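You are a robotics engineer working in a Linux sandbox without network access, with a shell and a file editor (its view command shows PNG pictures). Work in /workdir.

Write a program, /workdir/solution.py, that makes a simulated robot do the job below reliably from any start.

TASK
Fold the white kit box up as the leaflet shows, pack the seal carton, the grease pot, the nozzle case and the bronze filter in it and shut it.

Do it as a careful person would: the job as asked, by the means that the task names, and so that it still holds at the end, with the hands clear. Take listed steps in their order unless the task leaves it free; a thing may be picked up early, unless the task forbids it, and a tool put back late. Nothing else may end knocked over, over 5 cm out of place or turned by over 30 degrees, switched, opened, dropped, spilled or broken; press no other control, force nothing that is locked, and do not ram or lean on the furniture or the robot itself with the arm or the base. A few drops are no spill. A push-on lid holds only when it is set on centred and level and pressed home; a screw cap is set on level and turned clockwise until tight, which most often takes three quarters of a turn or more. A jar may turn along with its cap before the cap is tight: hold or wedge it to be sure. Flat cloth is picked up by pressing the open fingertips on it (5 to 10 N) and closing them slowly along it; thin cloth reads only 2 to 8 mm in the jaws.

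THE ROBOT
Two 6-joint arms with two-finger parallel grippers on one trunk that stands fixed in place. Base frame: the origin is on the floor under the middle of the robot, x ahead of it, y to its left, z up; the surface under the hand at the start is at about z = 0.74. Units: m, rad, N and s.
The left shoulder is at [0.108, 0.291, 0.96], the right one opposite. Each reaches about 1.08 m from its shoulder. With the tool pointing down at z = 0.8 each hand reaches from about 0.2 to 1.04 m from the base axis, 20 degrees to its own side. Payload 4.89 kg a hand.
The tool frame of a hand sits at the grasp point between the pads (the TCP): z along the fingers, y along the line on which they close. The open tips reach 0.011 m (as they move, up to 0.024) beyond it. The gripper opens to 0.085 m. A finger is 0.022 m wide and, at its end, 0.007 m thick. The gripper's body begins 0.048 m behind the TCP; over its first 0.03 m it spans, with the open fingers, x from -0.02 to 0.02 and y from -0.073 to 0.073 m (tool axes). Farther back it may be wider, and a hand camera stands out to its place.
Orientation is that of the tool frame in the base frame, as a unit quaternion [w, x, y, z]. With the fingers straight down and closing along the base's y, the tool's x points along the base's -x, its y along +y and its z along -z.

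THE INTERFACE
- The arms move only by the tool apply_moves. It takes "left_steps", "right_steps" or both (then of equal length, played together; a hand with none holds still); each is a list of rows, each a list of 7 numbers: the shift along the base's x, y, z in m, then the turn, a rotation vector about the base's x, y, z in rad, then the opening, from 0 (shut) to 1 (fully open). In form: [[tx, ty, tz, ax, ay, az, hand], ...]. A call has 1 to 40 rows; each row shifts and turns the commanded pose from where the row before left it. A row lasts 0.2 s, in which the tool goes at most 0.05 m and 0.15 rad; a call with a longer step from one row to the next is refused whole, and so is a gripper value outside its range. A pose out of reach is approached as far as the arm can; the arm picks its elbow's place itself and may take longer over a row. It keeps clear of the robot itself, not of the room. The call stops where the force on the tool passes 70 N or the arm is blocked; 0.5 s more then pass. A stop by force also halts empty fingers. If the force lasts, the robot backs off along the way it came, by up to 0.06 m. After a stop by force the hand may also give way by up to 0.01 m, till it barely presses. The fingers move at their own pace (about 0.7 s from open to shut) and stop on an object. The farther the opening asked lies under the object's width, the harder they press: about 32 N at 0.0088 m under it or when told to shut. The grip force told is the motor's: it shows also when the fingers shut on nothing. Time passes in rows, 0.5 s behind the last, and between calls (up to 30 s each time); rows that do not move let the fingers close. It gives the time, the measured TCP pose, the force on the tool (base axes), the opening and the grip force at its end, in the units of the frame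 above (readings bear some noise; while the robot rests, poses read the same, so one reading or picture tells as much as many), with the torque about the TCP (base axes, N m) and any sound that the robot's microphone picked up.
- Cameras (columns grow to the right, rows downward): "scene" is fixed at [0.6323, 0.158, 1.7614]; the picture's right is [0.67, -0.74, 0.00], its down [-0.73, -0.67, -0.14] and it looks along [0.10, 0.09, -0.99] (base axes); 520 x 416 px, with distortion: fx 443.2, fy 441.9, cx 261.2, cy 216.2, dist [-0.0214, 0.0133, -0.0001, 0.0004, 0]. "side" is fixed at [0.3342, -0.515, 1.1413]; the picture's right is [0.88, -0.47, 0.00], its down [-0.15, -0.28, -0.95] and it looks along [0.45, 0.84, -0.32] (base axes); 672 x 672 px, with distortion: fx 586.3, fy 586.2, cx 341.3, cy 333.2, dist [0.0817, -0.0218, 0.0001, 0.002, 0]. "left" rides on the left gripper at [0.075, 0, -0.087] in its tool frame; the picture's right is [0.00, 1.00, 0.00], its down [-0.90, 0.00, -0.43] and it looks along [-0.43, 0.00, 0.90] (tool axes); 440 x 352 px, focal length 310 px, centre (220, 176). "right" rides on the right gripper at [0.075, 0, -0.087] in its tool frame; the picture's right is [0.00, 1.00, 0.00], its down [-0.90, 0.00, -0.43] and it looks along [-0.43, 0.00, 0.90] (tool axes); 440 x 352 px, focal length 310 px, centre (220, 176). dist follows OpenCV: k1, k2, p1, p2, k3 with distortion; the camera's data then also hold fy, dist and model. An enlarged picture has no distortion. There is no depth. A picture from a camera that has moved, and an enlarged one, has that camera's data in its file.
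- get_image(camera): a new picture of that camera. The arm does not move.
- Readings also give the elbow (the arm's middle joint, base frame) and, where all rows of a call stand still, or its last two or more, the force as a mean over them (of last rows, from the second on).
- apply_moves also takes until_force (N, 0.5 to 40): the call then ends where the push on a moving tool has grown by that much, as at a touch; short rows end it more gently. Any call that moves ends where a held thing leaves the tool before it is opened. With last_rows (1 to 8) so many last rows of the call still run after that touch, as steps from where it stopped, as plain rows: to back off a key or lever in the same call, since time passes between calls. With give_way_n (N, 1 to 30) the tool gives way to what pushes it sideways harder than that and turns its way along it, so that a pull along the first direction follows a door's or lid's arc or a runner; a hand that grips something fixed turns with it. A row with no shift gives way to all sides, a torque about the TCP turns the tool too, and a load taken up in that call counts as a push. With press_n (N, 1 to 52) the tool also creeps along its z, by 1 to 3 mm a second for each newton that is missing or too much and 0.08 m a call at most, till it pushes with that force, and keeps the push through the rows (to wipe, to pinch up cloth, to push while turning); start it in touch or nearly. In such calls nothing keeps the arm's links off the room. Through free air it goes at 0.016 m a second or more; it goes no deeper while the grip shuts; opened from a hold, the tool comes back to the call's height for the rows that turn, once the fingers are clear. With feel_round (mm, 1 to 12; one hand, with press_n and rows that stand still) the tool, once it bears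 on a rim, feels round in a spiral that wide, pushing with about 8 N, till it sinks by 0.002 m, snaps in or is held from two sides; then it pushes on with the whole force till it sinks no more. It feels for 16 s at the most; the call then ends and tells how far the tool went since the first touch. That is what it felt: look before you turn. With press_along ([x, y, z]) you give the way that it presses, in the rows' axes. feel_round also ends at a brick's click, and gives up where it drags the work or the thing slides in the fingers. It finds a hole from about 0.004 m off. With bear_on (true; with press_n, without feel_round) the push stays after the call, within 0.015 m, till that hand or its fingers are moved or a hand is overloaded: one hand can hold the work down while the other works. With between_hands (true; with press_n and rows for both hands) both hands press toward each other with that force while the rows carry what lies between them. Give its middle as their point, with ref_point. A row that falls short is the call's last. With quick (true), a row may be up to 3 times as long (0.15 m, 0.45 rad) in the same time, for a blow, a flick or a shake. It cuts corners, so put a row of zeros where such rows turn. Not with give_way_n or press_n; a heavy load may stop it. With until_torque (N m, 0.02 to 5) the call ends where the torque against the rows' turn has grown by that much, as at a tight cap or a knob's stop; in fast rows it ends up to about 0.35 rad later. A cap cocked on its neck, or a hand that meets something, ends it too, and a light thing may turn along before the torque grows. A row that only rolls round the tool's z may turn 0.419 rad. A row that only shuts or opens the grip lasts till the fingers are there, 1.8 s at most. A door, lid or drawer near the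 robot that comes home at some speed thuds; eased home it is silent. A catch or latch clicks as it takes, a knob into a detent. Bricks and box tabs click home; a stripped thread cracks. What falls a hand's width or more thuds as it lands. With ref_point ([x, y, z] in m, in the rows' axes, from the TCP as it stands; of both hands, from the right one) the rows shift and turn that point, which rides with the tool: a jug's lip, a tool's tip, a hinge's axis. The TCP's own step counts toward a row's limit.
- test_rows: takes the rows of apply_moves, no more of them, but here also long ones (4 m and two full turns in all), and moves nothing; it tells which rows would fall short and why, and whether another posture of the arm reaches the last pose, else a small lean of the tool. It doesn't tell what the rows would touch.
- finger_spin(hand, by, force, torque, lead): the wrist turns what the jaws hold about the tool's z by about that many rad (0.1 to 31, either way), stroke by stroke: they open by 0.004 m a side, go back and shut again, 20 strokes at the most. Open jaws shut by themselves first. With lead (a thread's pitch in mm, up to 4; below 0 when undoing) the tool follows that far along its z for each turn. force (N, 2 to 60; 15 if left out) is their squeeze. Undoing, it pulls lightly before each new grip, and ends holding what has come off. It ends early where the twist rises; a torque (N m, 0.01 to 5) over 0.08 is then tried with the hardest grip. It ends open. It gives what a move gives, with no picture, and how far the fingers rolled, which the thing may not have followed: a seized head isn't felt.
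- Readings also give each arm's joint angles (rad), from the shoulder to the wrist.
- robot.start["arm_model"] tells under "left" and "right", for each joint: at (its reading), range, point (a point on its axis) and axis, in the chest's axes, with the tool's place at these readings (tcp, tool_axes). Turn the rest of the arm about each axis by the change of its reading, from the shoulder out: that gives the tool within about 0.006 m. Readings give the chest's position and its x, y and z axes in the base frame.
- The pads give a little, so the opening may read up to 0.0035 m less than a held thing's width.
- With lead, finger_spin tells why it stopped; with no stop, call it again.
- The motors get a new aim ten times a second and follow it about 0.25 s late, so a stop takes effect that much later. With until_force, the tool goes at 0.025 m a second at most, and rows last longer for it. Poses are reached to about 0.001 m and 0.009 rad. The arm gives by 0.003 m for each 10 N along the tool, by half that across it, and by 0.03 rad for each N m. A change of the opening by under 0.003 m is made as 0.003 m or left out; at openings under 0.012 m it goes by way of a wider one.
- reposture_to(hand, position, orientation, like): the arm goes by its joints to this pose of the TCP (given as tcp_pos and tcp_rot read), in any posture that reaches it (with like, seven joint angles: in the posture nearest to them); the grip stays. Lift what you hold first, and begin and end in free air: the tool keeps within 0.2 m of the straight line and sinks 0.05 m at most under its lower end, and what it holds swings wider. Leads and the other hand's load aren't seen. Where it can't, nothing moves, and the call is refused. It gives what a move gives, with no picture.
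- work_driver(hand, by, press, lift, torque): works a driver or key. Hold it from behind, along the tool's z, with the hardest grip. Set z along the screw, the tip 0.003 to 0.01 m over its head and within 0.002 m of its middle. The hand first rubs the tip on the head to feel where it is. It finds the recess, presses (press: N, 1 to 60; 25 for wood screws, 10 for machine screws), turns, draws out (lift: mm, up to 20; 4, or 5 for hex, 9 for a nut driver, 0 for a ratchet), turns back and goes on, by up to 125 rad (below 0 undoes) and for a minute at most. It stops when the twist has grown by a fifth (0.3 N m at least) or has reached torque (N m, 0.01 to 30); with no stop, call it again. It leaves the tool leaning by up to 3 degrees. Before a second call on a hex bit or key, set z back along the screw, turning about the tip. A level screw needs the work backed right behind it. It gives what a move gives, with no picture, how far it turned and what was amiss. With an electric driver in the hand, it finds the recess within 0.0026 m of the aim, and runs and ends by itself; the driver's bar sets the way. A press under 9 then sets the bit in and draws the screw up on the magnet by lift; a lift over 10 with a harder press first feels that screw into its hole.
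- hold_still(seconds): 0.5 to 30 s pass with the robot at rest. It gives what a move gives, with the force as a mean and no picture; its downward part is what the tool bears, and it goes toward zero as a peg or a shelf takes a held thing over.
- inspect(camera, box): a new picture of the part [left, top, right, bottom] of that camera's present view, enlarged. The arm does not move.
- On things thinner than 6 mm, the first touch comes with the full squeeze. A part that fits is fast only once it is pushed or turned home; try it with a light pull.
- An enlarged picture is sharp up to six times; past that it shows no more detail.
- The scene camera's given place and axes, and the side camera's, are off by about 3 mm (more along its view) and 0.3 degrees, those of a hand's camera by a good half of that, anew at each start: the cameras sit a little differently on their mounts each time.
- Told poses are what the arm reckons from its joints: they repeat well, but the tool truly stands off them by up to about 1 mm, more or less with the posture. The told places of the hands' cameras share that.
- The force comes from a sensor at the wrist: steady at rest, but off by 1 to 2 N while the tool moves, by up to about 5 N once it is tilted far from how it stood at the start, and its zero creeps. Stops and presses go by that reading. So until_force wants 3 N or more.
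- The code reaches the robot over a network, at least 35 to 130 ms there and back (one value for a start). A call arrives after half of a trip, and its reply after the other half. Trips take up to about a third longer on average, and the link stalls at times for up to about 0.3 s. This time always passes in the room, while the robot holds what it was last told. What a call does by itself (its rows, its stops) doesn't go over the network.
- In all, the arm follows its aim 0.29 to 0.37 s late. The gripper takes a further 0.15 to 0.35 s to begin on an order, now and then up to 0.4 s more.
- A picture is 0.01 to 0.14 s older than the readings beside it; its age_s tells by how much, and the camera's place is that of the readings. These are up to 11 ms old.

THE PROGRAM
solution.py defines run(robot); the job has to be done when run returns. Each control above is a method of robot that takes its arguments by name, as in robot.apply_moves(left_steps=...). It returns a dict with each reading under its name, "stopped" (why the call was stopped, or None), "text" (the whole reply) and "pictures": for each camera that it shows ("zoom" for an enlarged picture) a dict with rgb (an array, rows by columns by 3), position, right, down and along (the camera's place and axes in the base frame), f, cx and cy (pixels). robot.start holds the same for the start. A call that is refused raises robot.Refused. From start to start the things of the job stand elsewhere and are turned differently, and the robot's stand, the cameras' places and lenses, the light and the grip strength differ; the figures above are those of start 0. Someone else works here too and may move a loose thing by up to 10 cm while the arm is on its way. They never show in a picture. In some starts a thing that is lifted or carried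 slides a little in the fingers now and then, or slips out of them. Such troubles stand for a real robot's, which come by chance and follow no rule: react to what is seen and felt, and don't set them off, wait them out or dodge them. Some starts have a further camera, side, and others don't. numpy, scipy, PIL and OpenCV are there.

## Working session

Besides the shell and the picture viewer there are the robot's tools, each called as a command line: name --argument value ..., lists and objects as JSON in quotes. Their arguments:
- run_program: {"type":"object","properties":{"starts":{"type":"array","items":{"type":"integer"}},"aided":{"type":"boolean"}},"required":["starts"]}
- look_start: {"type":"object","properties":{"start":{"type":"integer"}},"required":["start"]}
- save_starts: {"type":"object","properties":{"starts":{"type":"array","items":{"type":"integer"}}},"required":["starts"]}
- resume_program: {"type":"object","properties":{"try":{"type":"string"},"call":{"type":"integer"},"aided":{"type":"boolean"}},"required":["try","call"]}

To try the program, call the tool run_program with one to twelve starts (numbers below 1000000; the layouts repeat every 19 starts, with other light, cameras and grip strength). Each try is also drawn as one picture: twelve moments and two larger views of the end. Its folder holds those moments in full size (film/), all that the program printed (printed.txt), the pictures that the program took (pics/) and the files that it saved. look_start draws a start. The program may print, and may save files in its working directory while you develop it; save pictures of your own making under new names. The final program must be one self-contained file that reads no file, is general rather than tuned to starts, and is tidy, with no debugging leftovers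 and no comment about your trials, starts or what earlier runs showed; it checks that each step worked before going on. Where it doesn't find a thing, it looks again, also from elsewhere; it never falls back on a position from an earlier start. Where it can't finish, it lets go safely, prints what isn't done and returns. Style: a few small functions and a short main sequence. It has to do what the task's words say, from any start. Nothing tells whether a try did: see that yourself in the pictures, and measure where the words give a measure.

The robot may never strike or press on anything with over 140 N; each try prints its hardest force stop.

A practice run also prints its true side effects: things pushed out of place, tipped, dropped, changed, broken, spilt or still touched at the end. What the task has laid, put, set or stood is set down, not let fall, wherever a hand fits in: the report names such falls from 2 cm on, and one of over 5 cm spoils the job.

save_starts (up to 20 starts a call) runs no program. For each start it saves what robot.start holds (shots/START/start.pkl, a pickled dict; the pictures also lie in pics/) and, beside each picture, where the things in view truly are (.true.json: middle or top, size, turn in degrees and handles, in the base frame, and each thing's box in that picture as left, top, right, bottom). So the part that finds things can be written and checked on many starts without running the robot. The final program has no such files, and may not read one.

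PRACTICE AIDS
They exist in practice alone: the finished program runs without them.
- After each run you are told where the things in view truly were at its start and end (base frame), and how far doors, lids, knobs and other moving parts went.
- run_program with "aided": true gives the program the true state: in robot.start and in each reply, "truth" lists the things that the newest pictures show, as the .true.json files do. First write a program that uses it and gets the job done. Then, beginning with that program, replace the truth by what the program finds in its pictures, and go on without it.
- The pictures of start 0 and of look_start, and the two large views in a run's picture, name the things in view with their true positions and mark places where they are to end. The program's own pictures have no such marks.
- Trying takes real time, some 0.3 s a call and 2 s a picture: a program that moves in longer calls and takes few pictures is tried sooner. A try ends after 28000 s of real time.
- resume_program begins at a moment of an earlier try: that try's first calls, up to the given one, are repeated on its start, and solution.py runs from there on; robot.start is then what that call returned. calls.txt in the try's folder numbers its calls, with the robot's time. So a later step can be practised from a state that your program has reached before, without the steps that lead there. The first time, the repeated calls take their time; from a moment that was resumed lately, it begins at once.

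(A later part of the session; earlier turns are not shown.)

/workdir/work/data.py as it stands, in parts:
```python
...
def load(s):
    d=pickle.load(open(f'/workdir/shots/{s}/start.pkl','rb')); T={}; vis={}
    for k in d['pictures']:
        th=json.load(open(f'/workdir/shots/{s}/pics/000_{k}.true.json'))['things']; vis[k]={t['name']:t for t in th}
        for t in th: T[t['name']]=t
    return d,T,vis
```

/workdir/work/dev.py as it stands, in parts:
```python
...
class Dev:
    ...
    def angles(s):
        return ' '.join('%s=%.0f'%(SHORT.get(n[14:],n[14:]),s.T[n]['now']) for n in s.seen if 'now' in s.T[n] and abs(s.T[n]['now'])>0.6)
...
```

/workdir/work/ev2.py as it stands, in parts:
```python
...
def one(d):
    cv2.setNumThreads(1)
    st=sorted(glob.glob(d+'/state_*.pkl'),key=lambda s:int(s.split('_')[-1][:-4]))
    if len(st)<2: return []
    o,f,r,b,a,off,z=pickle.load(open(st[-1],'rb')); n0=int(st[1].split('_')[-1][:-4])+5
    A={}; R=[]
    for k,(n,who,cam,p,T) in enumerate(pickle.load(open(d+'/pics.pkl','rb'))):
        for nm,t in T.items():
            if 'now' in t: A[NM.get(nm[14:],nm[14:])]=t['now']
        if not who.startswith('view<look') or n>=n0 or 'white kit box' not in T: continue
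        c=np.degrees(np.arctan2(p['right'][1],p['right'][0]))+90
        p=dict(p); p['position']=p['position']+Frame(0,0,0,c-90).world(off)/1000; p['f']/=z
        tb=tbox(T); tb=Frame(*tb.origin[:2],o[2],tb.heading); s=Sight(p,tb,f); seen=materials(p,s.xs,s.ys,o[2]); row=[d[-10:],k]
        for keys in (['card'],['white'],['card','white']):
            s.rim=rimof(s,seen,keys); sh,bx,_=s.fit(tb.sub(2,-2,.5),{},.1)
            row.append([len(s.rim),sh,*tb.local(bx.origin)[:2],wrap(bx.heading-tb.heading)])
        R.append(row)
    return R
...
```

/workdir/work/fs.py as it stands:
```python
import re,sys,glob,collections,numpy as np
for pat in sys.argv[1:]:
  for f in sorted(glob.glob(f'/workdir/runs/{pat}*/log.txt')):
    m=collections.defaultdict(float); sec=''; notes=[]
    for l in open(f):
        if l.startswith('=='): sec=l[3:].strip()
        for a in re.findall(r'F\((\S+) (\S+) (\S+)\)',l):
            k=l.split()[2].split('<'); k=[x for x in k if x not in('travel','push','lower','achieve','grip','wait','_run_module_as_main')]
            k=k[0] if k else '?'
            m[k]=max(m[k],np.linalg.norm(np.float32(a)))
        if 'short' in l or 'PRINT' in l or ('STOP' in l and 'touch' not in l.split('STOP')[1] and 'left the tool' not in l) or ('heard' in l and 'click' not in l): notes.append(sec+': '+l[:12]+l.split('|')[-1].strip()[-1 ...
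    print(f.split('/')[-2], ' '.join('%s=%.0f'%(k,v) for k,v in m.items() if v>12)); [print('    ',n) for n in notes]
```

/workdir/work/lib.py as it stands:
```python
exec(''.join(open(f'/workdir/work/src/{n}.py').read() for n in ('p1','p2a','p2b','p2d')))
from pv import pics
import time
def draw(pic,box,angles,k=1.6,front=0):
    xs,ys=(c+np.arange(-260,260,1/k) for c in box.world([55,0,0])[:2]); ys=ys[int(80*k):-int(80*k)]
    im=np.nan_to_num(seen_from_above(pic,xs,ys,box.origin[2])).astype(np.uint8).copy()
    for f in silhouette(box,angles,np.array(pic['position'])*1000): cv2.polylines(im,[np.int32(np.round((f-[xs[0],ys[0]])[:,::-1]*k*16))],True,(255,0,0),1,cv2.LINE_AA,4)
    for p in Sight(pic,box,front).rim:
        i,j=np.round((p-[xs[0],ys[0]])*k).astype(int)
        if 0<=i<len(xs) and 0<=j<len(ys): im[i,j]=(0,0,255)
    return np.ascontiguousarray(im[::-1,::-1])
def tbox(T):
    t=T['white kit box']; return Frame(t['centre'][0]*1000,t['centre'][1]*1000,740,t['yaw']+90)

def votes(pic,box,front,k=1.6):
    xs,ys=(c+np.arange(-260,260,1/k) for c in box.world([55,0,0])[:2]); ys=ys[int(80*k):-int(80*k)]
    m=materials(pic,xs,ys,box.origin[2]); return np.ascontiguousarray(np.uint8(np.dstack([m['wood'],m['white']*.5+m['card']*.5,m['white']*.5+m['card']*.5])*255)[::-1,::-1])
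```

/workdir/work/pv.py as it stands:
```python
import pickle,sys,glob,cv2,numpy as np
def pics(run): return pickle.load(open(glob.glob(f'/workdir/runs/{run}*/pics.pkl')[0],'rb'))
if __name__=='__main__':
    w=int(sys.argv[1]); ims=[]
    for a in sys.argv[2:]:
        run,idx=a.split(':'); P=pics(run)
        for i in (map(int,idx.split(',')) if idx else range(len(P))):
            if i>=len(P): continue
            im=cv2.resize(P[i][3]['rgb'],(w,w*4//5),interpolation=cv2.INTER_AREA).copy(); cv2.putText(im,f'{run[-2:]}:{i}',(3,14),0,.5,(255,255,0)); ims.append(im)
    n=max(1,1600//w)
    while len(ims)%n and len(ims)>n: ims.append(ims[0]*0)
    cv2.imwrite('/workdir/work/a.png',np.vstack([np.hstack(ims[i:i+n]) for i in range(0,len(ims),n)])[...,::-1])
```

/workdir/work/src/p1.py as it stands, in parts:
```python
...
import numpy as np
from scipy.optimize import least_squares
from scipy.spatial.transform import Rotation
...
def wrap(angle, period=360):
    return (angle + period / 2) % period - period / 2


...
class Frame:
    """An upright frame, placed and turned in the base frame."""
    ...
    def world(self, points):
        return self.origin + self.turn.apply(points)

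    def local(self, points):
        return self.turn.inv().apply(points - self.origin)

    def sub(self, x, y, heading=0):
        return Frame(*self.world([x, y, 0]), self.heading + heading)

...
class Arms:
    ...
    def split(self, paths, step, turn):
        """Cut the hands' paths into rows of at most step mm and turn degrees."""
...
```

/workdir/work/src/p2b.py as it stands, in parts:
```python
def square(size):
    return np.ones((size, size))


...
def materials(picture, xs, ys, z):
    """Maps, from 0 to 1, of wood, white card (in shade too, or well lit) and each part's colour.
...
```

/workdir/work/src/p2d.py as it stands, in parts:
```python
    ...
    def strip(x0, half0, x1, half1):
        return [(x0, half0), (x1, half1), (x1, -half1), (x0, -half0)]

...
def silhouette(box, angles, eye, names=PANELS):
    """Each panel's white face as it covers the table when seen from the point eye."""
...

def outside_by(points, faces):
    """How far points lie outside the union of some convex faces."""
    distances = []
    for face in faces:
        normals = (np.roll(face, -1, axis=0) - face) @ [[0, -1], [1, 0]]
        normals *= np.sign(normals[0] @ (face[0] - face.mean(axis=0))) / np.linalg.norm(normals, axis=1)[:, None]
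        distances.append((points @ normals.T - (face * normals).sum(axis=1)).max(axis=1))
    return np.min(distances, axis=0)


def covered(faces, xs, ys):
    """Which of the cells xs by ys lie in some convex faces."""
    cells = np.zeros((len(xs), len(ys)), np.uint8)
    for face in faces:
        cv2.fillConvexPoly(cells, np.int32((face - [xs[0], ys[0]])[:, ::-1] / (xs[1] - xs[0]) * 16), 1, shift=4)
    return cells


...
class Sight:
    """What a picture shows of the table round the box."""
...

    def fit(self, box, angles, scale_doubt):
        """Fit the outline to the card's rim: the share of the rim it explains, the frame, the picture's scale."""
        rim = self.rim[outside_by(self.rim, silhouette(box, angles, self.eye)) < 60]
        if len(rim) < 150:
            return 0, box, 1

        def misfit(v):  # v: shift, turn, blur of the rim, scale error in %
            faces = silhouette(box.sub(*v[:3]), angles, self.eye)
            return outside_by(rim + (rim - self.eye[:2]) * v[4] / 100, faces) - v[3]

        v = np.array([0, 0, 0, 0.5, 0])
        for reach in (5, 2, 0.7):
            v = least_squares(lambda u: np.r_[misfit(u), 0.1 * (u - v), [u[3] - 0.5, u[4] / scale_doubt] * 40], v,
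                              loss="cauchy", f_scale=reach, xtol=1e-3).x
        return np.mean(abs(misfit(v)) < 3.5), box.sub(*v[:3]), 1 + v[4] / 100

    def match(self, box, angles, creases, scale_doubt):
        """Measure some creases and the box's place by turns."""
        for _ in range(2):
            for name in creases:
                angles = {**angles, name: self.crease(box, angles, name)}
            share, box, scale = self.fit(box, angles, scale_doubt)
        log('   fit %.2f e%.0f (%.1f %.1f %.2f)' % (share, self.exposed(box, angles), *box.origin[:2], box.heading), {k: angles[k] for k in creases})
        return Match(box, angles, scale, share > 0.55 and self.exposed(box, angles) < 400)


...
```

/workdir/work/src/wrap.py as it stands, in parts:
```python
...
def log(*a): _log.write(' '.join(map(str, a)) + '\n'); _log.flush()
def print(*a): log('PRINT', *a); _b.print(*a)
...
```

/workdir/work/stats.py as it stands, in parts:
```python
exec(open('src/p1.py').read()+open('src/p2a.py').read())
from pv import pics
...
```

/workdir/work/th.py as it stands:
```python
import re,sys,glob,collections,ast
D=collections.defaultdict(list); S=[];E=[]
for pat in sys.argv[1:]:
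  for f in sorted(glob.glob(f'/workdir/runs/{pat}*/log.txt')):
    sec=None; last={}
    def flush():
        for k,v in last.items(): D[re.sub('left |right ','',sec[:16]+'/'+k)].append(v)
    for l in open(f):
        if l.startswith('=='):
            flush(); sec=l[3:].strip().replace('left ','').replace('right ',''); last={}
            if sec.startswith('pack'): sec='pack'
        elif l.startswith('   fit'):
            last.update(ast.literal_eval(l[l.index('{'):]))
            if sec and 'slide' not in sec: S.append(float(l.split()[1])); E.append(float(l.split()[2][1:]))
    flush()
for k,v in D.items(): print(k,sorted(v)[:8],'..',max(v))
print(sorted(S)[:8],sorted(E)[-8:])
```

run_program --starts '[34,23,27,28,31,33]' --aided true

```text
start 34: the program ran to its end; ended at 1278 s after 532 calls; force stops 0; side effects: none; picture: runs/067_start34/film.png
truly, at the start (base frame, m): white kit box middle [0.724, 0.149, 0.741], turned -57.0 degrees; seal carton middle [0.624, 0.361, 0.749], turned -20.0 degrees; white kit box inside top [0.725, 0.149, 0.743], turned -57.0 degrees; grease pot middle [0.753, 0.409, 0.75], turned -43.0 degrees; nozzle case middle [0.707, -0.032, 0.751], turned 66.0 degrees; bronze filter middle [0.82, -0.014, 0.751], turned -148.0 degrees; blue flush bottle middle [0.603, -0.074, 0.782], turned 22.0 degrees; green primer bottle middle [0.603, -0.132, 0.777], turned 22.0 degrees; yellow oil bottle middle [0.603, -0.19, 0.779], turned 22.0 degrees; purple threadlocker bottle middle [0.603, -0.248, 0.775], turned 22.0 degrees; black caddy middle [0.785, -0.19, 0.753], turned 0.0 degrees; white kit box right front ear middle [0.705, 0.007, 0.741], turned to -0.0 degrees (shut 90.0, open 0.0); white kit box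 inner wall middle [0.606, 0.073, 0.741], turned to -0.0 degrees (shut 90.0, open 0.0); red sealant bottle middle [0.603, -0.306, 0.775], turned 22.0 degrees; white kit box wall top middle [0.627, 0.086, 0.741], turned to -0.0 degrees (shut 90.0, open 0.0); white kit box front wall middle [0.648, 0.099, 0.741], turned to -0.0 degrees (shut 90.0, open 0.0)
truly, at the end (base frame, m): white kit box middle [0.641, 0.163, 0.741], turned -89.0 degrees; seal carton middle [0.624, 0.195, 0.752], turned 1.0 degrees; white kit box inside top [0.642, 0.163, 0.743], turned -89.0 degrees; grease pot middle [0.677, 0.198, 0.753], turned -42.0 degrees; nozzle case middle [0.629, 0.124, 0.752], turned 2.0 degrees; bronze filter middle [0.684, 0.126, 0.754], turned -148.0 degrees; yellow oil bottle middle [0.603, -0.19, 0.779], turned 22.0 degrees; purple threadlocker bottle middle [0.603, -0.248, 0.775], turned 22.0 degrees; green primer bottle middle [0.603, -0.132, 0.777], turned 22.0 degrees; red sealant bottle middle [0.603, -0.306, 0.775], turned 22.0 degrees; white kit box left front ear middle [0.573, 0.221, 0.763], turned to 89.5 degrees (shut 90.0, open 0.0); blue flush bottle middle [0.603, -0.074, 0.782], turned 22.0 degrees; white kit box wall top middle [0.574, 0.161, 0.785], turned to 89.8 degrees (shut 90.0, open 0.0); white kit box left side middle [0.638, 0.249, 0.763], turned to 89.6 degrees (shut 90.0, open 0.0); white kit box left lid wing middle [0.643, 0.244, 0.768], turned to 93.7 degrees (shut 90.0, open 0.0); white kit box front wall middle [0.571, 0.161, 0.763], turned to 89.3 degrees (shut 90.0, open 0.0)
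truly, parts that move: white kit box right front ear turns from 90 (shut) to 0 (open) degrees: -0 at the start, -31 to 167.6 on the way, 89.5 at the end; white kit box inner wall turns from 90 (shut) to 0 (open) degrees: -0 at the start, -0.4 to 108.5 on the way, 89.3 at the end; white kit box wall top turns from 90 (shut) to 0 (open) degrees: -0 at the start, -0.9 to 96 on the way, 89.8 at the end; white kit box front wall turns from 90 (shut) to 0 (open) degrees: -0 at the start, -0.1 to 89.9 on the way, 89.3 at the end; white kit box left front ear turns from 90 (shut) to 0 (open) degrees: -0 at the start, -46.6 to 169.9 on the way, 89.5 at the end; white kit box left side turns from 90 (shut) to 0 (open) degrees: 0 at the start, 0 to 151 on the way, 89.6 at the end; white kit box left back ear turns from 90 (shut) to 0 (open) degrees: 0 at the start, -46.6 to 168.1 on the way, 89.3 at the end; white kit box left lid wing turns from 90 (shut) to 0 (open) degrees: 0 at the start, 0 to 172 on the way, 93.7 at the end
The box is folded, packed and shut.

start 23: the program ran to its end; ended at 1092 s after 452 calls; force stops 0; side effects: none; picture: runs/067_start23/film.png
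truly, at the start (base frame, m): white kit box middle [0.675, 0.186, 0.741], turned -93.0 degrees; seal carton middle [0.583, 0.409, 0.749], turned 168.0 degrees; white kit box inside top [0.677, 0.186, 0.743], turned -93.0 degrees; grease pot middle [0.53, 0.321, 0.75], turned -32.0 degrees; nozzle case middle [0.597, -0.019, 0.749], turned 96.0 degrees; bronze filter middle [0.713, -0.102, 0.751], turned -120.0 degrees; blue flush bottle middle [0.553, -0.124, 0.782], turned 22.0 degrees; green primer bottle middle [0.553, -0.182, 0.777], turned 22.0 degrees; yellow oil bottle middle [0.553, -0.24, 0.779], turned 22.0 degrees; purple threadlocker bottle middle [0.553, -0.298, 0.775], turned 22.0 degrees; white kit box right front ear middle [0.576, 0.083, 0.741], turned to -0.0 degrees (shut 90.0, open 0.0); white kit box left front ear middle [0.589, 0.299, 0.741], turned to -0.0 degrees (shut 90.0, open 0.0); white kit box left side middle [0.681, 0.294, 0.741], turned to 0.0 degrees (shut 90.0, open 0.0); black caddy middle [0.735, -0.24, 0.753], turned 0.0 degrees; white kit box right side middle [0.669, 0.078, 0.741], turned to 0.0 degrees (shut 90.0, open 0.0); white kit box left back ear middle [0.771, 0.288, 0.741], turned to 0.0 degrees (shut 90.0, open 0.0)
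truly, at the end (base frame, m): white kit box middle [0.587, 0.163, 0.741], turned -91.0 degrees; seal carton middle [0.566, 0.197, 0.752], turned 179.0 degrees; white kit box inside top [0.588, 0.163, 0.743], turned -91.0 degrees; grease pot middle [0.624, 0.196, 0.753], turned -32.0 degrees; nozzle case middle [0.566, 0.126, 0.752], turned 0.0 degrees; bronze filter middle [0.622, 0.128, 0.754], turned -166.0 degrees; yellow oil bottle middle [0.553, -0.24, 0.779], turned 22.0 degrees; green primer bottle middle [0.553, -0.182, 0.777], turned 22.0 degrees; purple threadlocker bottle middle [0.553, -0.298, 0.775], turned 22.0 degrees; blue flush bottle middle [0.553, -0.124, 0.782], turned 22.0 degrees; white kit box left front ear middle [0.521, 0.224, 0.763], turned to 89.5 degrees (shut 90.0, open 0.0); red sealant bottle middle [0.553, -0.356, 0.775], turned 22.0 degrees; white kit box left side middle [0.587, 0.25, 0.763], turned to 89.7 degrees (shut 90.0, open 0.0); white kit box left lid wing middle [0.592, 0.244, 0.769], turned to 92.9 degrees (shut 90.0, open 0.0); white kit box wall top middle [0.521, 0.164, 0.784], turned to 92.3 degrees (shut 90.0, open 0.0); white kit box lid flap middle [0.529, 0.164, 0.768], turned to 86.6 degrees (shut 90.0, open 0.0)
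truly, parts that move: white kit box right front ear turns from 90 (shut) to 0 (open) degrees: -0 at the start, -28.4 to 170.1 on the way, 89.5 at the end; white kit box left front ear turns from 90 (shut) to 0 (open) degrees: -0 at the start, -53.9 to 168.4 on the way, 89.5 at the end; white kit box left side turns from 90 (shut) to 0 (open) degrees: 0 at the start, 0 to 153 on the way, 89.7 at the end; white kit box right side turns from 90 (shut) to 0 (open) degrees: 0 at the start, 0 to 146.7 on the way, 89.4 at the end; white kit box left back ear turns from 90 (shut) to 0 (open) degrees: 0 at the start, -53.9 to 167.7 on the way, 89.3 at the end; white kit box inner wall turns from 90 (shut) to 0 (open) degrees: 0 at the start, -0.2 to 109.5 on the way, 86.7 at the end; white kit box wall top turns from 90 (shut) to 0 (open) degrees: -0 at the start, -0.7 to 97 on the way, 92.3 at the end; white kit box front wall turns from 90 (shut) to 0 (open) degrees: -0 at the start, -0.1 to 90 on the way, 89.3 at the end
The box is folded, packed and shut.

start 27: the program ran to its end; ended at 1127 s after 463 calls; force stops 0; side effects: none; picture: runs/067_start27/film.png
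truly, at the start (base frame, m): white kit box middle [0.683, 0.107, 0.741], turned -107.0 degrees; seal carton middle [0.654, 0.416, 0.749], turned -110.0 degrees; white kit box inside top [0.685, 0.107, 0.743], turned -107.0 degrees; grease pot middle [0.752, 0.343, 0.75], turned 106.0 degrees; nozzle case middle [0.579, -0.064, 0.749], turned -173.0 degrees; bronze filter middle [0.759, -0.074, 0.751], turned -104.0 degrees; blue flush bottle middle [0.503, -0.124, 0.782], turned 22.0 degrees; green primer bottle middle [0.503, -0.182, 0.777], turned 22.0 degrees; yellow oil bottle middle [0.503, -0.24, 0.779], turned 22.0 degrees; white kit box left front ear middle [0.626, 0.238, 0.741], turned to -0.0 degrees (shut 90.0, open 0.0); purple threadlocker bottle middle [0.503, -0.298, 0.775], turned 22.0 degrees; white kit box left side middle [0.714, 0.211, 0.741], turned to 0.0 degrees (shut 90.0, open 0.0); black caddy middle [0.685, -0.24, 0.753], turned 0.0 degrees; red sealant bottle middle [0.503, -0.356, 0.775], turned 22.0 degrees; white kit box right front ear middle [0.563, 0.031, 0.741], turned to -0.0 degrees (shut 90.0, open 0.0); white kit box right side middle [0.651, 0.004, 0.741], turned to 0.0 degrees (shut 90.0, open 0.0)
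truly, at the end (base frame, m): white kit box middle [0.537, 0.16, 0.741], turned -90.0 degrees; seal carton middle [0.521, 0.196, 0.752], turned -179.0 degrees; white kit box inside top [0.539, 0.16, 0.743], turned -90.0 degrees; grease pot middle [0.578, 0.195, 0.753], turned 107.0 degrees; nozzle case middle [0.527, 0.123, 0.752], turned -180.0 degrees; bronze filter middle [0.581, 0.125, 0.754], turned -115.0 degrees; yellow oil bottle middle [0.503, -0.24, 0.779], turned 22.0 degrees; green primer bottle middle [0.503, -0.182, 0.777], turned 22.0 degrees; purple threadlocker bottle middle [0.503, -0.298, 0.775], turned 22.0 degrees; blue flush bottle middle [0.503, -0.124, 0.782], turned 22.0 degrees; red sealant bottle middle [0.503, -0.356, 0.775], turned 22.0 degrees; white kit box left lid wing middle [0.541, 0.241, 0.769], turned to 92.5 degrees (shut 90.0, open 0.0); white kit box left front ear middle [0.471, 0.219, 0.763], turned to 89.5 degrees (shut 90.0, open 0.0); white kit box left side middle [0.537, 0.247, 0.763], turned to 89.0 degrees (shut 90.0, open 0.0); white kit box wall top middle [0.471, 0.16, 0.785], turned to 88.8 degrees (shut 90.0, open 0.0); white kit box lid flap middle [0.48, 0.16, 0.768], turned to 86.7 degrees (shut 90.0, open 0.0)
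truly, parts that move: white kit box left front ear turns from 90 (shut) to 0 (open) degrees: -0 at the start, -28.4 to 170.8 on the way, 89.5 at the end; white kit box left side turns from 90 (shut) to 0 (open) degrees: 0 at the start, 0 to 146.7 on the way, 89 at the end; white kit box right front ear turns from 90 (shut) to 0 (open) degrees: -0 at the start, -45.4 to 165.3 on the way, 89.5 at the end; white kit box right side turns from 90 (shut) to 0 (open) degrees: 0 at the start, 0 to 150.7 on the way, 89.3 at the end; white kit box inner wall turns from 90 (shut) to 0 (open) degrees: 0 at the start, 0 to 103.4 on the way, 90.2 at the end; white kit box wall top turns from 90 (shut) to 0 (open) degrees: -0 at the start, -0.3 to 96.2 on the way, 88.8 at the end; white kit box front wall turns from 90 (shut) to 0 (open) degrees: -0 at the start, -0.1 to 89.7 on the way, 89.3 at the end; white kit box left back ear turns from 90 (shut) to 0 (open) degrees: 0 at the start, -28.3 to 170.2 on the way, 89.3 at the end
Trouble (pack the seal carton): the seal carton is not where it was.
The box is folded, packed and shut.

start 28: the program ran to its end; ended at 1215 s after 508 calls; force stops 0; side effects: none; picture: runs/067_start28/film.png
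truly, at the start (base frame, m): white kit box middle [0.632, 0.184, 0.741], turned -74.0 degrees; seal carton middle [0.645, 0.409, 0.749], turned 7.0 degrees; white kit box inside top [0.634, 0.185, 0.743], turned -74.0 degrees; grease pot middle [0.538, 0.413, 0.75], turned 145.0 degrees; nozzle case middle [0.69, -0.025, 0.749], turned -8.0 degrees; bronze filter middle [0.48, 0.005, 0.751], turned -107.0 degrees; blue flush bottle middle [0.503, -0.074, 0.782], turned 22.0 degrees; white kit box left side middle [0.602, 0.288, 0.741], turned to 0.0 degrees (shut 90.0, open 0.0); green primer bottle middle [0.503, -0.132, 0.777], turned 22.0 degrees; white kit box left front ear middle [0.513, 0.262, 0.741], turned to -0.0 degrees (shut 90.0, open 0.0); white kit box right front ear middle [0.574, 0.055, 0.741], turned to -0.0 degrees (shut 90.0, open 0.0); white kit box left back ear middle [0.689, 0.313, 0.741], turned to 0.0 degrees (shut 90.0, open 0.0); yellow oil bottle middle [0.503, -0.19, 0.779], turned 22.0 degrees; white kit box right side middle [0.663, 0.081, 0.741], turned to 0.0 degrees (shut 90.0, open 0.0); white kit box wall top middle [0.522, 0.152, 0.741], turned to -0.0 degrees (shut 90.0, open 0.0); white kit box inner wall middle [0.498, 0.145, 0.741], turned to 0.0 degrees (shut 90.0, open 0.0)
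truly, at the end (base frame, m): white kit box middle [0.533, 0.162, 0.741], turned -90.0 degrees; seal carton middle [0.51, 0.2, 0.752], turned 0.0 degrees; white kit box inside top [0.535, 0.162, 0.743], turned -90.0 degrees; grease pot middle [0.566, 0.199, 0.753], turned 144.0 degrees; nozzle case middle [0.515, 0.126, 0.752], turned -180.0 degrees; bronze filter middle [0.57, 0.128, 0.754], turned -106.0 degrees; yellow oil bottle middle [0.503, -0.19, 0.779], turned 22.0 degrees; purple threadlocker bottle middle [0.503, -0.248, 0.775], turned 22.0 degrees; red sealant bottle middle [0.503, -0.306, 0.775], turned 22.0 degrees; green primer bottle middle [0.503, -0.132, 0.777], turned 22.0 degrees; white kit box left lid wing middle [0.538, 0.244, 0.769], turned to 92.8 degrees (shut 90.0, open 0.0); white kit box left front ear middle [0.468, 0.223, 0.763], turned to 89.5 degrees (shut 90.0, open 0.0); white kit box left side middle [0.534, 0.249, 0.763], turned to 89.1 degrees (shut 90.0, open 0.0); blue flush bottle middle [0.503, -0.074, 0.782], turned 22.0 degrees; white kit box wall top middle [0.467, 0.163, 0.785], turned to 86.6 degrees (shut 90.0, open 0.0); white kit box lid flap middle [0.475, 0.163, 0.768], turned to 86.7 degrees (shut 90.0, open 0.0)
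truly, parts that move: white kit box left side turns from 90 (shut) to 0 (open) degrees: 0 at the start, 0 to 149.7 on the way, 89.1 at the end; white kit box left front ear turns from 90 (shut) to 0 (open) degrees: -0 at the start, -41.5 to 169.2 on the way, 89.5 at the end; white kit box right front ear turns from 90 (shut) to 0 (open) degrees: -0 at the start, -33.7 to 169.1 on the way, 89.5 at the end; white kit box left back ear turns from 90 (shut) to 0 (open) degrees: 0 at the start, -41.5 to 169.2 on the way, 89.3 at the end; white kit box right side turns from 90 (shut) to 0 (open) degrees: 0 at the start, 0 to 147.8 on the way, 89.1 at the end; white kit box wall top turns from 90 (shut) to 0 (open) degrees: -0 at the start, -0 to 90.7 on the way, 86.6 at the end; white kit box inner wall turns from 90 (shut) to 0 (open) degrees: 0 at the start, 0 to 109.2 on the way, 92.4 at the end; white kit box front wall turns from 90 (shut) to 0 (open) degrees: -0 at the start, -0 to 89.9 on the way, 89.3 at the end
Trouble (fold the left wing up): the flap slipped off the fingers.
Trouble (pack the seal carton): the seal carton is not where it was.
The box is folded, packed and shut.

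start 31: the program ran to its end; ended at 1105 s after 454 calls; force stops 0; side effects: none; picture: runs/067_start31/film.png
truly, at the start (base frame, m): white kit box middle [0.605, 0.115, 0.742], turned -83.0 degrees; seal carton middle [0.507, 0.319, 0.749], turned -40.0 degrees; white kit box inside top [0.607, 0.115, 0.743], turned -83.0 degrees; grease pot middle [0.563, 0.433, 0.75], turned 145.0 degrees; nozzle case middle [0.623, -0.034, 0.749], turned 20.0 degrees; bronze filter middle [0.437, 0.051, 0.753], turned -130.0 degrees; blue flush bottle middle [0.453, -0.074, 0.782], turned 22.0 degrees; green primer bottle middle [0.453, -0.132, 0.777], turned 22.0 degrees; yellow oil bottle middle [0.453, -0.19, 0.779], turned 22.0 degrees; black caddy middle [0.635, -0.19, 0.753], turned 0.0 degrees; white kit box right front ear middle [0.526, -0.003, 0.742], turned to -0.0 degrees (shut 90.0, open 0.0); purple threadlocker bottle middle [0.453, -0.248, 0.775], turned 22.0 degrees; white kit box right side middle [0.618, 0.008, 0.742], turned to 0.0 degrees (shut 90.0, open 0.0); red sealant bottle middle [0.453, -0.306, 0.775], turned 22.0 degrees; white kit box right back ear middle [0.708, 0.019, 0.741], turned to 0.0 degrees (shut 90.0, open 0.0); white kit box front wall middle [0.515, 0.104, 0.742], turned to -0.0 degrees (shut 90.0, open 0.0)
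truly, at the end (base frame, m): white kit box middle [0.499, 0.163, 0.741], turned -91.0 degrees; seal carton middle [0.484, 0.196, 0.752], turned 0.0 degrees; white kit box inside top [0.501, 0.163, 0.743], turned -91.0 degrees; grease pot middle [0.538, 0.198, 0.753], turned 100.0 degrees; nozzle case middle [0.487, 0.125, 0.752], turned 179.0 degrees; bronze filter middle [0.541, 0.123, 0.754], turned -85.0 degrees; yellow oil bottle middle [0.453, -0.19, 0.779], turned 22.0 degrees; purple threadlocker bottle middle [0.453, -0.248, 0.775], turned 22.0 degrees; green primer bottle middle [0.453, -0.132, 0.777], turned 22.0 degrees; red sealant bottle middle [0.453, -0.306, 0.775], turned 22.0 degrees; white kit box left lid wing middle [0.505, 0.243, 0.769], turned to 93.8 degrees (shut 90.0, open 0.0); white kit box left side middle [0.501, 0.249, 0.763], turned to 89.3 degrees (shut 90.0, open 0.0); blue flush bottle middle [0.453, -0.074, 0.782], turned 22.0 degrees; white kit box left front ear middle [0.435, 0.223, 0.763], turned to 89.5 degrees (shut 90.0, open 0.0); black caddy middle [0.635, -0.19, 0.753], turned 0.0 degrees; white kit box wall top middle [0.433, 0.164, 0.785], turned to 90.4 degrees (shut 90.0, open 0.0)
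truly, parts that move: white kit box right front ear turns from 90 (shut) to 0 (open) degrees: -0 at the start, -36 to 168.4 on the way, 89.5 at the end; white kit box right side turns from 90 (shut) to 0 (open) degrees: 0 at the start, 0 to 148.4 on the way, 89.1 at the end; white kit box right back ear turns from 90 (shut) to 0 (open) degrees: 0 at the start, -36 to 168.2 on the way, 89.3 at the end; white kit box front wall turns from 90 (shut) to 0 (open) degrees: -0 at the start, -0.1 to 89.6 on the way, 89.3 at the end; white kit box left front ear turns from 90 (shut) to 0 (open) degrees: -0 at the start, -43.7 to 167.5 on the way, 89.5 at the end; white kit box left side turns from 90 (shut) to 0 (open) degrees: -0 at the start, -0.1 to 150.2 on the way, 89.3 at the end; white kit box wall top turns from 90 (shut) to 0 (open) degrees: -0 at the start, -0.4 to 95.5 on the way, 90.4 at the end; white kit box inner wall turns from 90 (shut) to 0 (open) degrees: -0 at the start, -0 to 101.6 on the way, 88.7 at the end
The box is folded, packed and shut.

start 33: the program ran to its end; ended at 1106 s after 463 calls; force stops 0; side effects: none; picture: runs/067_start33/film.png
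truly, at the start (base frame, m): white kit box middle [0.707, 0.187, 0.741], turned -93.0 degrees; seal carton middle [0.729, 0.395, 0.749], turned 36.0 degrees; white kit box inside top [0.709, 0.187, 0.743], turned -93.0 degrees; grease pot middle [0.558, 0.447, 0.75], turned -159.0 degrees; nozzle case middle [0.54, 0.001, 0.749], turned -64.0 degrees; bronze filter middle [0.595, -0.074, 0.751], turned -8.0 degrees; blue flush bottle middle [0.553, -0.124, 0.782], turned 22.0 degrees; green primer bottle middle [0.553, -0.182, 0.777], turned 22.0 degrees; white kit box right front ear middle [0.608, 0.085, 0.741], turned to -0.0 degrees (shut 90.0, open 0.0); white kit box right side middle [0.701, 0.079, 0.741], turned to 0.0 degrees (shut 90.0, open 0.0); yellow oil bottle middle [0.553, -0.24, 0.779], turned 22.0 degrees; white kit box left front ear middle [0.621, 0.3, 0.741], turned to -0.0 degrees (shut 90.0, open 0.0); black caddy middle [0.735, -0.24, 0.753], turned 0.0 degrees; white kit box right back ear middle [0.791, 0.074, 0.741], turned to 0.0 degrees (shut 90.0, open 0.0); white kit box front wall middle [0.616, 0.192, 0.741], turned to -0.0 degrees (shut 90.0, open 0.0); white kit box wall top middle [0.592, 0.194, 0.741], turned to -0.0 degrees (shut 90.0, open 0.0)
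truly, at the end (base frame, m): white kit box middle [0.586, 0.161, 0.741], turned -90.0 degrees; seal carton middle [0.57, 0.195, 0.752], turned 1.0 degrees; white kit box inside top [0.588, 0.161, 0.743], turned -90.0 degrees; grease pot middle [0.625, 0.197, 0.753], turned 156.0 degrees; nozzle case middle [0.577, 0.123, 0.752], turned -180.0 degrees; bronze filter middle [0.632, 0.124, 0.754], turned -8.0 degrees; yellow oil bottle middle [0.553, -0.24, 0.779], turned 22.0 degrees; green primer bottle middle [0.553, -0.182, 0.777], turned 22.0 degrees; purple threadlocker bottle middle [0.553, -0.298, 0.775], turned 22.0 degrees; blue flush bottle middle [0.553, -0.124, 0.782], turned 22.0 degrees; white kit box left front ear middle [0.52, 0.22, 0.763], turned to 89.5 degrees (shut 90.0, open 0.0); red sealant bottle middle [0.553, -0.356, 0.775], turned 22.0 degrees; white kit box left side middle [0.586, 0.247, 0.763], turned to 89.1 degrees (shut 90.0, open 0.0); white kit box left lid wing middle [0.59, 0.242, 0.769], turned to 93.4 degrees (shut 90.0, open 0.0); white kit box wall top middle [0.52, 0.16, 0.785], turned to 88.8 degrees (shut 90.0, open 0.0); white kit box lid flap middle [0.528, 0.16, 0.768], turned to 86.8 degrees (shut 90.0, open 0.0)
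truly, parts that move: white kit box right front ear turns from 90 (shut) to 0 (open) degrees: -0 at the start, -45 to 166.8 on the way, 89.5 at the end; white kit box right side turns from 90 (shut) to 0 (open) degrees: 0 at the start, 0 to 150.6 on the way, 89.1 at the end; white kit box left front ear turns from 90 (shut) to 0 (open) degrees: -0 at the start, -35.4 to 170.8 on the way, 89.5 at the end; white kit box right back ear turns from 90 (shut) to 0 (open) degrees: 0 at the start, -44.9 to 166.6 on the way, 89.3 at the end; white kit box front wall turns from 90 (shut) to 0 (open) degrees: -0 at the start, -0.1 to 89.9 on the way, 89.3 at the end; white kit box wall top turns from 90 (shut) to 0 (open) degrees: -0 at the start, -0.6 to 94.3 on the way, 88.8 at the end; white kit box inner wall turns from 90 (shut) to 0 (open) degrees: 0 at the start, -0.2 to 103.3 on the way, 90.2 at the end; white kit box left side turns from 90 (shut) to 0 (open) degrees: 0 at the start, 0 to 148.2 on the way, 89.1 at the end
The box is folded, packed and shut.
```

```bash
cd /workdir/work; python3 fs.py 067 | grep -v PRINT; python3 th.py 067
```

```text
067_start23 hold_down=32 peel=17 fold_side=21 fold_wing=25 shut_lid=21
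067_start27 hold_down=32 peel=19 fold_side=20 fold_wing=23 shut_lid=23
067_start28 slide_blank=13 hold_down=32 peel=19 fold_side=20 fold_wing=24 shut_lid=24
067_start31 slide_blank=13 hold_down=31 peel=18 fold_side=20 squeeze_front_wall=12 fold_wing=23 shut_lid=25
067_start33 slide_blank=12 hold_down=31 peel=18 fold_side=21 fold_wing=25 shut_lid=22
067_start34 slide_blank=12 hold_down=31 peel=18 fold_side=20 fold_wing=22 shut_lid=23
fold the side up/side [88, 88, 88, 89, 89, 89, 89, 89] .. 91
fold the ears in/front ear [78, 78, 79, 79, 79, 79, 79, 80] .. 81
fold the ears in/side [87, 88, 88, 88, 89, 89, 89, 89] .. 91
fold the ears in/back ear [85, 85, 86, 86, 86, 86, 86, 86] .. 86
lock the front w/front wall [86, 86, 87, 88, 89, 89] .. 89
fold the wing up/wing [96, 97, 97, 97, 97, 98, 98, 98] .. 103
fold the tuck up/tuck [52, 54, 55, 56, 57, 57] .. 57
raise the lid/back wall [33, 34, 34, 36, 38, 39] .. 39
raise the lid/lid [5, 5, 5, 5, 5, 5] .. 5
pack/back wall [30, 36, 36, 37, 37, 37, 37, 37] .. 41
pack/lid [4, 5, 5, 5, 6, 6, 6, 6] .. 12
shut the lid/back wall [36, 37, 37, 39, 39, 39] .. 39
shut the lid/lid [88, 88, 89, 89, 89, 90] .. 90
[0.73, 0.8, 0.82, 0.83, 0.84, 0.85, 0.85, 0.87] [79.0, 82.0, 90.0, 99.0, 104.0, 108.0, 129.0, 130.0]
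```

```bash
cd /workdir/work; mkdir -p snap; cp -r src snap/src_067; cat > fe.py <<'E'
import re,sys,glob,numpy as np
for pat in sys.argv[1:]:
  for f in sorted(glob.glob(f'/workdir/runs/{pat}*/log.txt')):
    out=[];t=None
    for l in open(f):
        m=re.search(r'box=\((\S+?),(\S+?),(\S+?),',l)
        if m: t=np.float32(m.groups())
        if l.startswith('=='): sec=l[3:].strip(); out.append('|'+sec.split()[0][0]+sec.split()[-1 if sec.startswith('pack') else -2][0])
        if l.startswith('   fit') and not sec.startswith(('slide','set')):
            v=np.float32(re.search(r'\((.*?)\)',l)[1].split())-t; out.append('%.0f,%.0f'%tuple(v[:2]))
    print(f.split('/')[-2],' '.join(out[out.index('|lf'):] if '|lf' in out else out).replace('-0','0'))
E
python3 fe.py 064 067
```

```text
064_start20 |lf -1,-1 0,-1 0,-2 |fw -1,-1 0,-1 |fw 0,-2 0,-2 |ft 0,-1 1,0 |rt 1,-1 0,-2 |pc -1,-1 -1,-1 |pf -1,-1 -1,-1 |pc -1,-1 -1,-1 |pp -1,-1 -1,-1 |st -1,-1 1,4
064_start21 |lf 2,1 1,1 0,0 |fw 2,1 1,2 |fw 1,1 1,2 |ft 0,2 1,2 |rt 1,1 0,0 |pc 0,1 -1,1 |pf 0,1 0,1 |pc 0,0 -1,1 |pp 0,1 0,1 |st -1,0 1,5
064_start24 |lf -2,0 -2,0 0,1 |fw -1,0 -2,0 |fw -2,1 -1,1 |ft -2,0 -2,0 |rt -1,1 0,0 |pc 0,0 0,0 0,0 |pf 0,0 0,0 |pc 0,0 0,0 |pp 0,0 0,0 |st 0,0 0,2
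064_start25 |sp |si |fs -1,1 -1,0 |fs -1,0 -1,0 |fe -1,-1 -1,0 6,-28 -2,1 1,-8 -5,10 -12,-2 8,4 -2,1 -2,1 1,-8 -5,10 -12,-2 8,4
064_start29 |lf 1,0 2,-1 1,0 |fw 1,0 2,0 2,0 |fw 2,0 1,1 |ft 1,1 2,1 |rt 1,0 2,0 |pc 1,0 1,1 |pf 1,1 1,0 |pc 1,1 2,1 |pp 1,0 2,1 |st 2,0 2,2
064_start34 |sp |si
067_start23 |lf -1,0 0,-1 -1,0 |fw 0,0 1,0 |fw 1,0 1,1 |ft 0,0 0,0 |rt 0,0 -8,1 |pc -5,1 -5,0 |pf -5,4 -3,3 |pc -1,1 -1,0 |pp 0,0 -1,1 |st -1,1 1,3
067_start27 |lf -1,3 0,2 0,2 |fw 0,1 0,1 |fw 1,2 0,2 |ft -1,0 0,1 |rt 1,1 0,1 |pc 0,2 0,2 |pf 0,2 -1,2 |pc 0,2 -1,2 -1,2 |pp 0,2 0,2 |st -1,2 2,4
067_start28 |lf -2,1 -1,0 0,1 |fw -1,0 -1,0 |fw 0,1 -1,1 -1,1 |ft -1,-1 -2,0 |rt -2,2 -6,1 |pc -5,2 -6,2 |pf -6,3 -5,3 |pc -6,3 -5,4 -6,3 |pp -5,4 -5,3 |st -6,2 2,3
067_start31 |lf 0,-1 0,-2 -2,0 |fw 0,0 0,0 |fw 0,-2 0,0 |ft 0,0 0,0 |rt -1,0 -2,0 |pc -2,0 -2,0 |pf -2,0 -2,0 |pc -2,0 -2,0 |pp -2,0 -2,0 |st -2,0 2,3
067_start33 |lf -1,1 1,1 2,0 |fw 2,1 1,1 1,1 |fw 2,0 2,1 |ft 1,2 2,1 |rt 2,1 1,0 |pc 2,0 1,1 |pf 1,1 1,1 |pc 2,1 1,1 |pp 1,1 2,1 |st 2,1 3,3
067_start34 |lf 0,-2 2,-1 1,-1 |fw 2,0 1,0 |fw 3,1 3,0 |ft 2,0 2,1 |rt 1,0 0,0 |pc -1,0 -1,0 |pf -1,0 -1,0 |pc -1,0 -1,0 |pp -1,0 -1,0 |st -1,0 2,3
```

```bash
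cd /workdir/work; cat > t1.py <<'E'
exec(open('lib.py').read())
log=print
import pickle,glob
ims=[]
for run in ('067_start28','067_start23'):
    st=sorted(glob.glob(f'/workdir/runs/{run}/state_*.pkl'),key=lambda s:int(s.split('_')[-1][:-4]))
    o,f,r,b,a,off,z=pickle.load(open(st[-5],'rb'))
    P=pics(run); Q=[q for q in P if q[1].endswith('lid_up')][-1:]+[q for q in P if q[1].endswith('packed') and q[1].startswith('view<look')][1:2]
    for q in Q:
        p=dict(q[3]); p['position']=p['position']+np.array(off)/1000; p['f']/=z
        ims+=[draw(p,Frame(*b[0],b[1]),a,1.15,f)]
    print(a['back wall'],a['lid'],{k[14:]:t['now'] for k,t in q[4].items() if 'now' in t})
cv2.imwrite('a.png',np.hstack(ims)[:480,:,::-1])
E
python3 t1.py
```

```text
37 6 {'wall top': 86.7, 'right front ear': 89.5, 'inner wall': 92.4, 'front wall': 89.3, 'right side': 88.9}
36 7 {'wall top': 92.4, 'right front ear': 89.5, 'front wall': 89.3, 'inner wall': 86.7, 'right side': 89.4}
```

View /workdir/work/a.png

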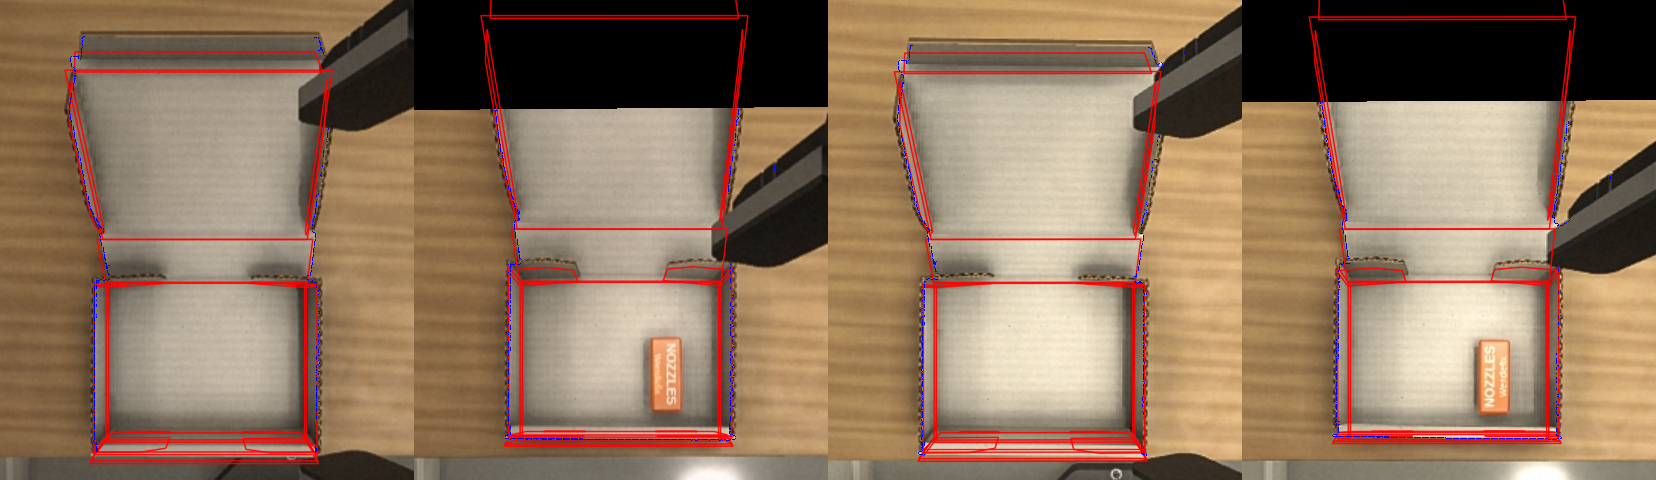

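```bash
cd /workdir/work; cp src/p2d.py p2d_old.py; python3 - <<'E'
p=open('src/p2d.py').read()
old=p[p.index('def outside_by('):p.index('def covered(')]
p=p.replace(old,'')
old=p[p.index('    def fit(self'):p.index('    def match(self')]
p=p.replace(old,'''    def distances(self, box, angles):
        """How far outside the box's outline each point of the table lies, in cells of half a mm."""
        xs, ys = (np.arange(cells[0], cells[-1], 0.5) for cells in (self.xs, self.ys))
        inside = cv2.morphologyEx(covered(silhouette(box, angles, self.eye), xs, ys), cv2.MORPH_CLOSE, square(9))
        return (cv2.distanceTransform(1 - inside, cv2.DIST_L2, 5) - cv2.distanceTransform(inside, cv2.DIST_L2, 5) + inside) / 2

    def fit(self, box, angles, scale_doubt):
        """Fit the outline to the card's rim: the share of the rim it explains, the frame, the picture's scale."""
        def misfit(v):  # v: shift, turn, blur of the rim, scale error in %
            points = np.insert(rim + (rim - self.eye[:2]) * v[4] / 100, 2, 0, axis=1)
            cells = 2 * (box.world(box.sub(*v[:3]).local(points))[:, :2] - [self.xs[0], self.ys[0]])
            return map_coordinates(distances, cells.T, float, order=1, mode="nearest") - v[3]

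        rim, v = self.rim, np.array([0, 0, 0, 0.5, 0])
        for reach in (5, 2, 0.7):
            distances = self.distances(box, angles)
            rim = rim[misfit(v) < 60]
            if len(rim) < 200:
                return 0, box, 1
            v = least_squares(lambda u: np.r_[misfit(u), 0.1 * (u - v), [u[3] - 0.5, u[4] / scale_doubt] * 40], v,
                              loss="cauchy", f_scale=reach, xtol=1e-3).x
            share, box, v[:3] = np.mean(abs(misfit(v)) < 3.5), box.sub(*v[:3]), 0
        return share, box, 1 + v[4] / 100

''')
open('src/p2d.py','w').write(p)
p=open('src/p1.py').read()
p=p.replace("from scipy.optimize","from scipy.ndimage import map_coordinates\nfrom scipy.optimize")
open('src/p1.py','w').write(p)
E
cat > ev.py <<'E'
import sys,re,ast
exec(open('lib.py').read())
log=lambda *a:None
import pickle,glob,multiprocessing as mp
def rimof(s,seen,keys):
    out=[]
    for k in keys:
        contours = cv2.findContours(np.uint8(seen[k] > 0.5), cv2.RETR_EXTERNAL, cv2.CHAIN_APPROX_NONE)[0]
        j, i = np.vstack([np.zeros((0, 2), int)] + [c[:, 0] for c in contours if len(c) > 300]).T
        b = cv2.dilate(s.bare, square(15))[i, j] > 0.7
        out.append(np.c_[s.xs[i], s.ys[j]][b & (i > 0)])
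    return np.vstack(out)
def one(d):
    cv2.setNumThreads(1); rng=np.random.default_rng(1)
    st=sorted(glob.glob(d+'/state_*.pkl'),key=lambda s:int(s.split('_')[-1][:-4]))
    P={q[0]:q for q in pickle.load(open(d+'/pics.pkl','rb'))}; R=[]; L=open(d+'/log.txt').read().split('\n')
    for idx,fn in enumerate(st):
        n=int(fn.split('_')[-1][:-4])
        if idx not in (3,5,6,8,9,10,11,14,15) or n not in P or len(st)<16: continue
        o,f,r,b,a,off,z=pickle.load(open(fn,'rb')); _,who,cam,p,T=P[n]
        k=[i for i,l in enumerate(L) if l.startswith('%d '%n)][0]; creases=list(ast.literal_eval(L[k+1][L[k+1].index('{'):]))
        c=np.degrees(np.arctan2(p['right'][1],p['right'][0]))+90
        p=dict(p); p['position']=p['position']+Frame(0,0,0,c-90).world(off)/1000; p['f']/=z
        tb=tbox(T); tb=Frame(*tb.origin[:2],o[2],tb.heading); s=Sight(p,tb,f); seen=materials(p,s.xs,s.ys,o[2]); row=[d[-10:],idx]
        g=tb.sub(*rng.normal(0,[4,3,1]))
        for keys in VAR:
            s.rim=rimof(s,seen,keys); m=s.match(g,a,creases,.1); sh=s.fit(m.box,m.angles,.1)[0]
            row.append([len(s.rim),sh,*tb.local(m.box.origin)[:2],wrap(m.box.heading-tb.heading),m.angles[creases[0]],m.angles[creases[-1]]])
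        R.append(row)
    return R
VAR=[v.split('+') for v in sys.argv[1:]]
with mp.Pool() as P: R=sum(P.map(one,sorted(glob.glob('/workdir/runs/06[247]*')),1),[])
pickle.dump(R,open('ev.pkl','wb'))
np.set_printoptions(precision=1,suppress=True,linewidth=200)
for idx in sorted({r[1] for r in R}):
  for v in range(len(VAR)):
    X=np.array([r[2+v] for r in R if r[1]==idx]); print(idx,VAR[v],'n%d sh%.2f'%(X[:,0].min(),X[:,1].min()),'min',X[:,2:].min(0),'max',X[:,2:].max(0))
E
time OMP_NUM_THREADS=1 timeout 570 python3 ev.py card card+white
```

```text
3 ['card'] n753 sh0.91 min [-1.6  0.4 -0.7 87.  87. ] max [ 1.5  2.   0.3 94.  94. ]
3 ['card', 'white'] n1684 sh0.91 min [-1.7  0.4 -0.7 87.  87. ] max [ 1.6  2.1  0.3 94.  94. ]
5 ['card'] n589 sh0.99 min [-1.9 -0.6 -0.9 88.  90. ] max [ 1.4  1.5  0.3 94.  92. ]
5 ['card', 'white'] n1461 sh0.96 min [-2.   0.  -0.7 89.  90. ] max [ 1.5  2.6  0.2 94.  92. ]
6 ['card'] n551 sh0.99 min [-2.  -1.8 -0.4 89.  89. ] max [ 0.6  1.8  0.6 94.  94. ]
6 ['card', 'white'] n1245 sh0.99 min [-2.5 -1.3 -0.5 89.  89. ] max [-0.8  2.1  0.4 93.  93. ]
8 ['card'] n487 sh0.77 min [-1.3 -1.8 -0.6 95.  95. ] max [  1.7   1.4   0.5 104.  104. ]
8 ['card', 'white'] n1239 sh0.86 min [-1.4 -1.4 -0.6 95.  95. ] max [ 3.6  1.9  0.3 99.  99. ]
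9 ['card'] n407 sh0.97 min [-3.7 -0.4 -0.6 38.  38. ] max [-2.9  2.1  0.4 55.  55. ]
9 ['card', 'white'] n886 sh0.98 min [-3.6 -0.6 -0.6 38.  38. ] max [-2.4  2.4  0.5 55.  55. ]
10 ['card'] n359 sh0.87 min [-2.5 -1.8  0.  35.   4. ] max [ 2.1  0.6  2.  40.   5. ]
10 ['card', 'white'] n985 sh0.83 min [-5.6 -1.3 -0.2 35.   3. ] max [ 2.9  0.9  1.6 39.   6. ]
11 ['card'] n439 sh0.98 min [-1.  -2.1 -0.5 37.   4. ] max [ 2.8  1.   0.3 45.   8. ]
11 ['card', 'white'] n975 sh0.97 min [-1.7 -1.1 -0.4 36.   4. ] max [ 1.9  2.   0.5 43.   8. ]
14 ['card'] n348 sh0.79 min [-0.9 -2.2 -0.5 25.   2. ] max [ 2.8  5.2  1.6 41.  11. ]
14 ['card', 'white'] n921 sh0.93 min [-2.  -1.7 -0.4 35.   1. ] max [ 1.8  2.1  1.  44.  11. ]
15 ['card'] n518 sh0.77 min [ 0.4  0.6 -0.6 88.  88. ] max [  2.8   5.2   0.4 107.  107. ]
15 ['card', 'white'] n1053 sh0.77 min [ 0.4  0.7 -0.5 88.  88. ] max [  2.8   5.3   0.3 105.  105. ]
real	0m49.425s
user	1m34.936s
sys	0m1.785s
```

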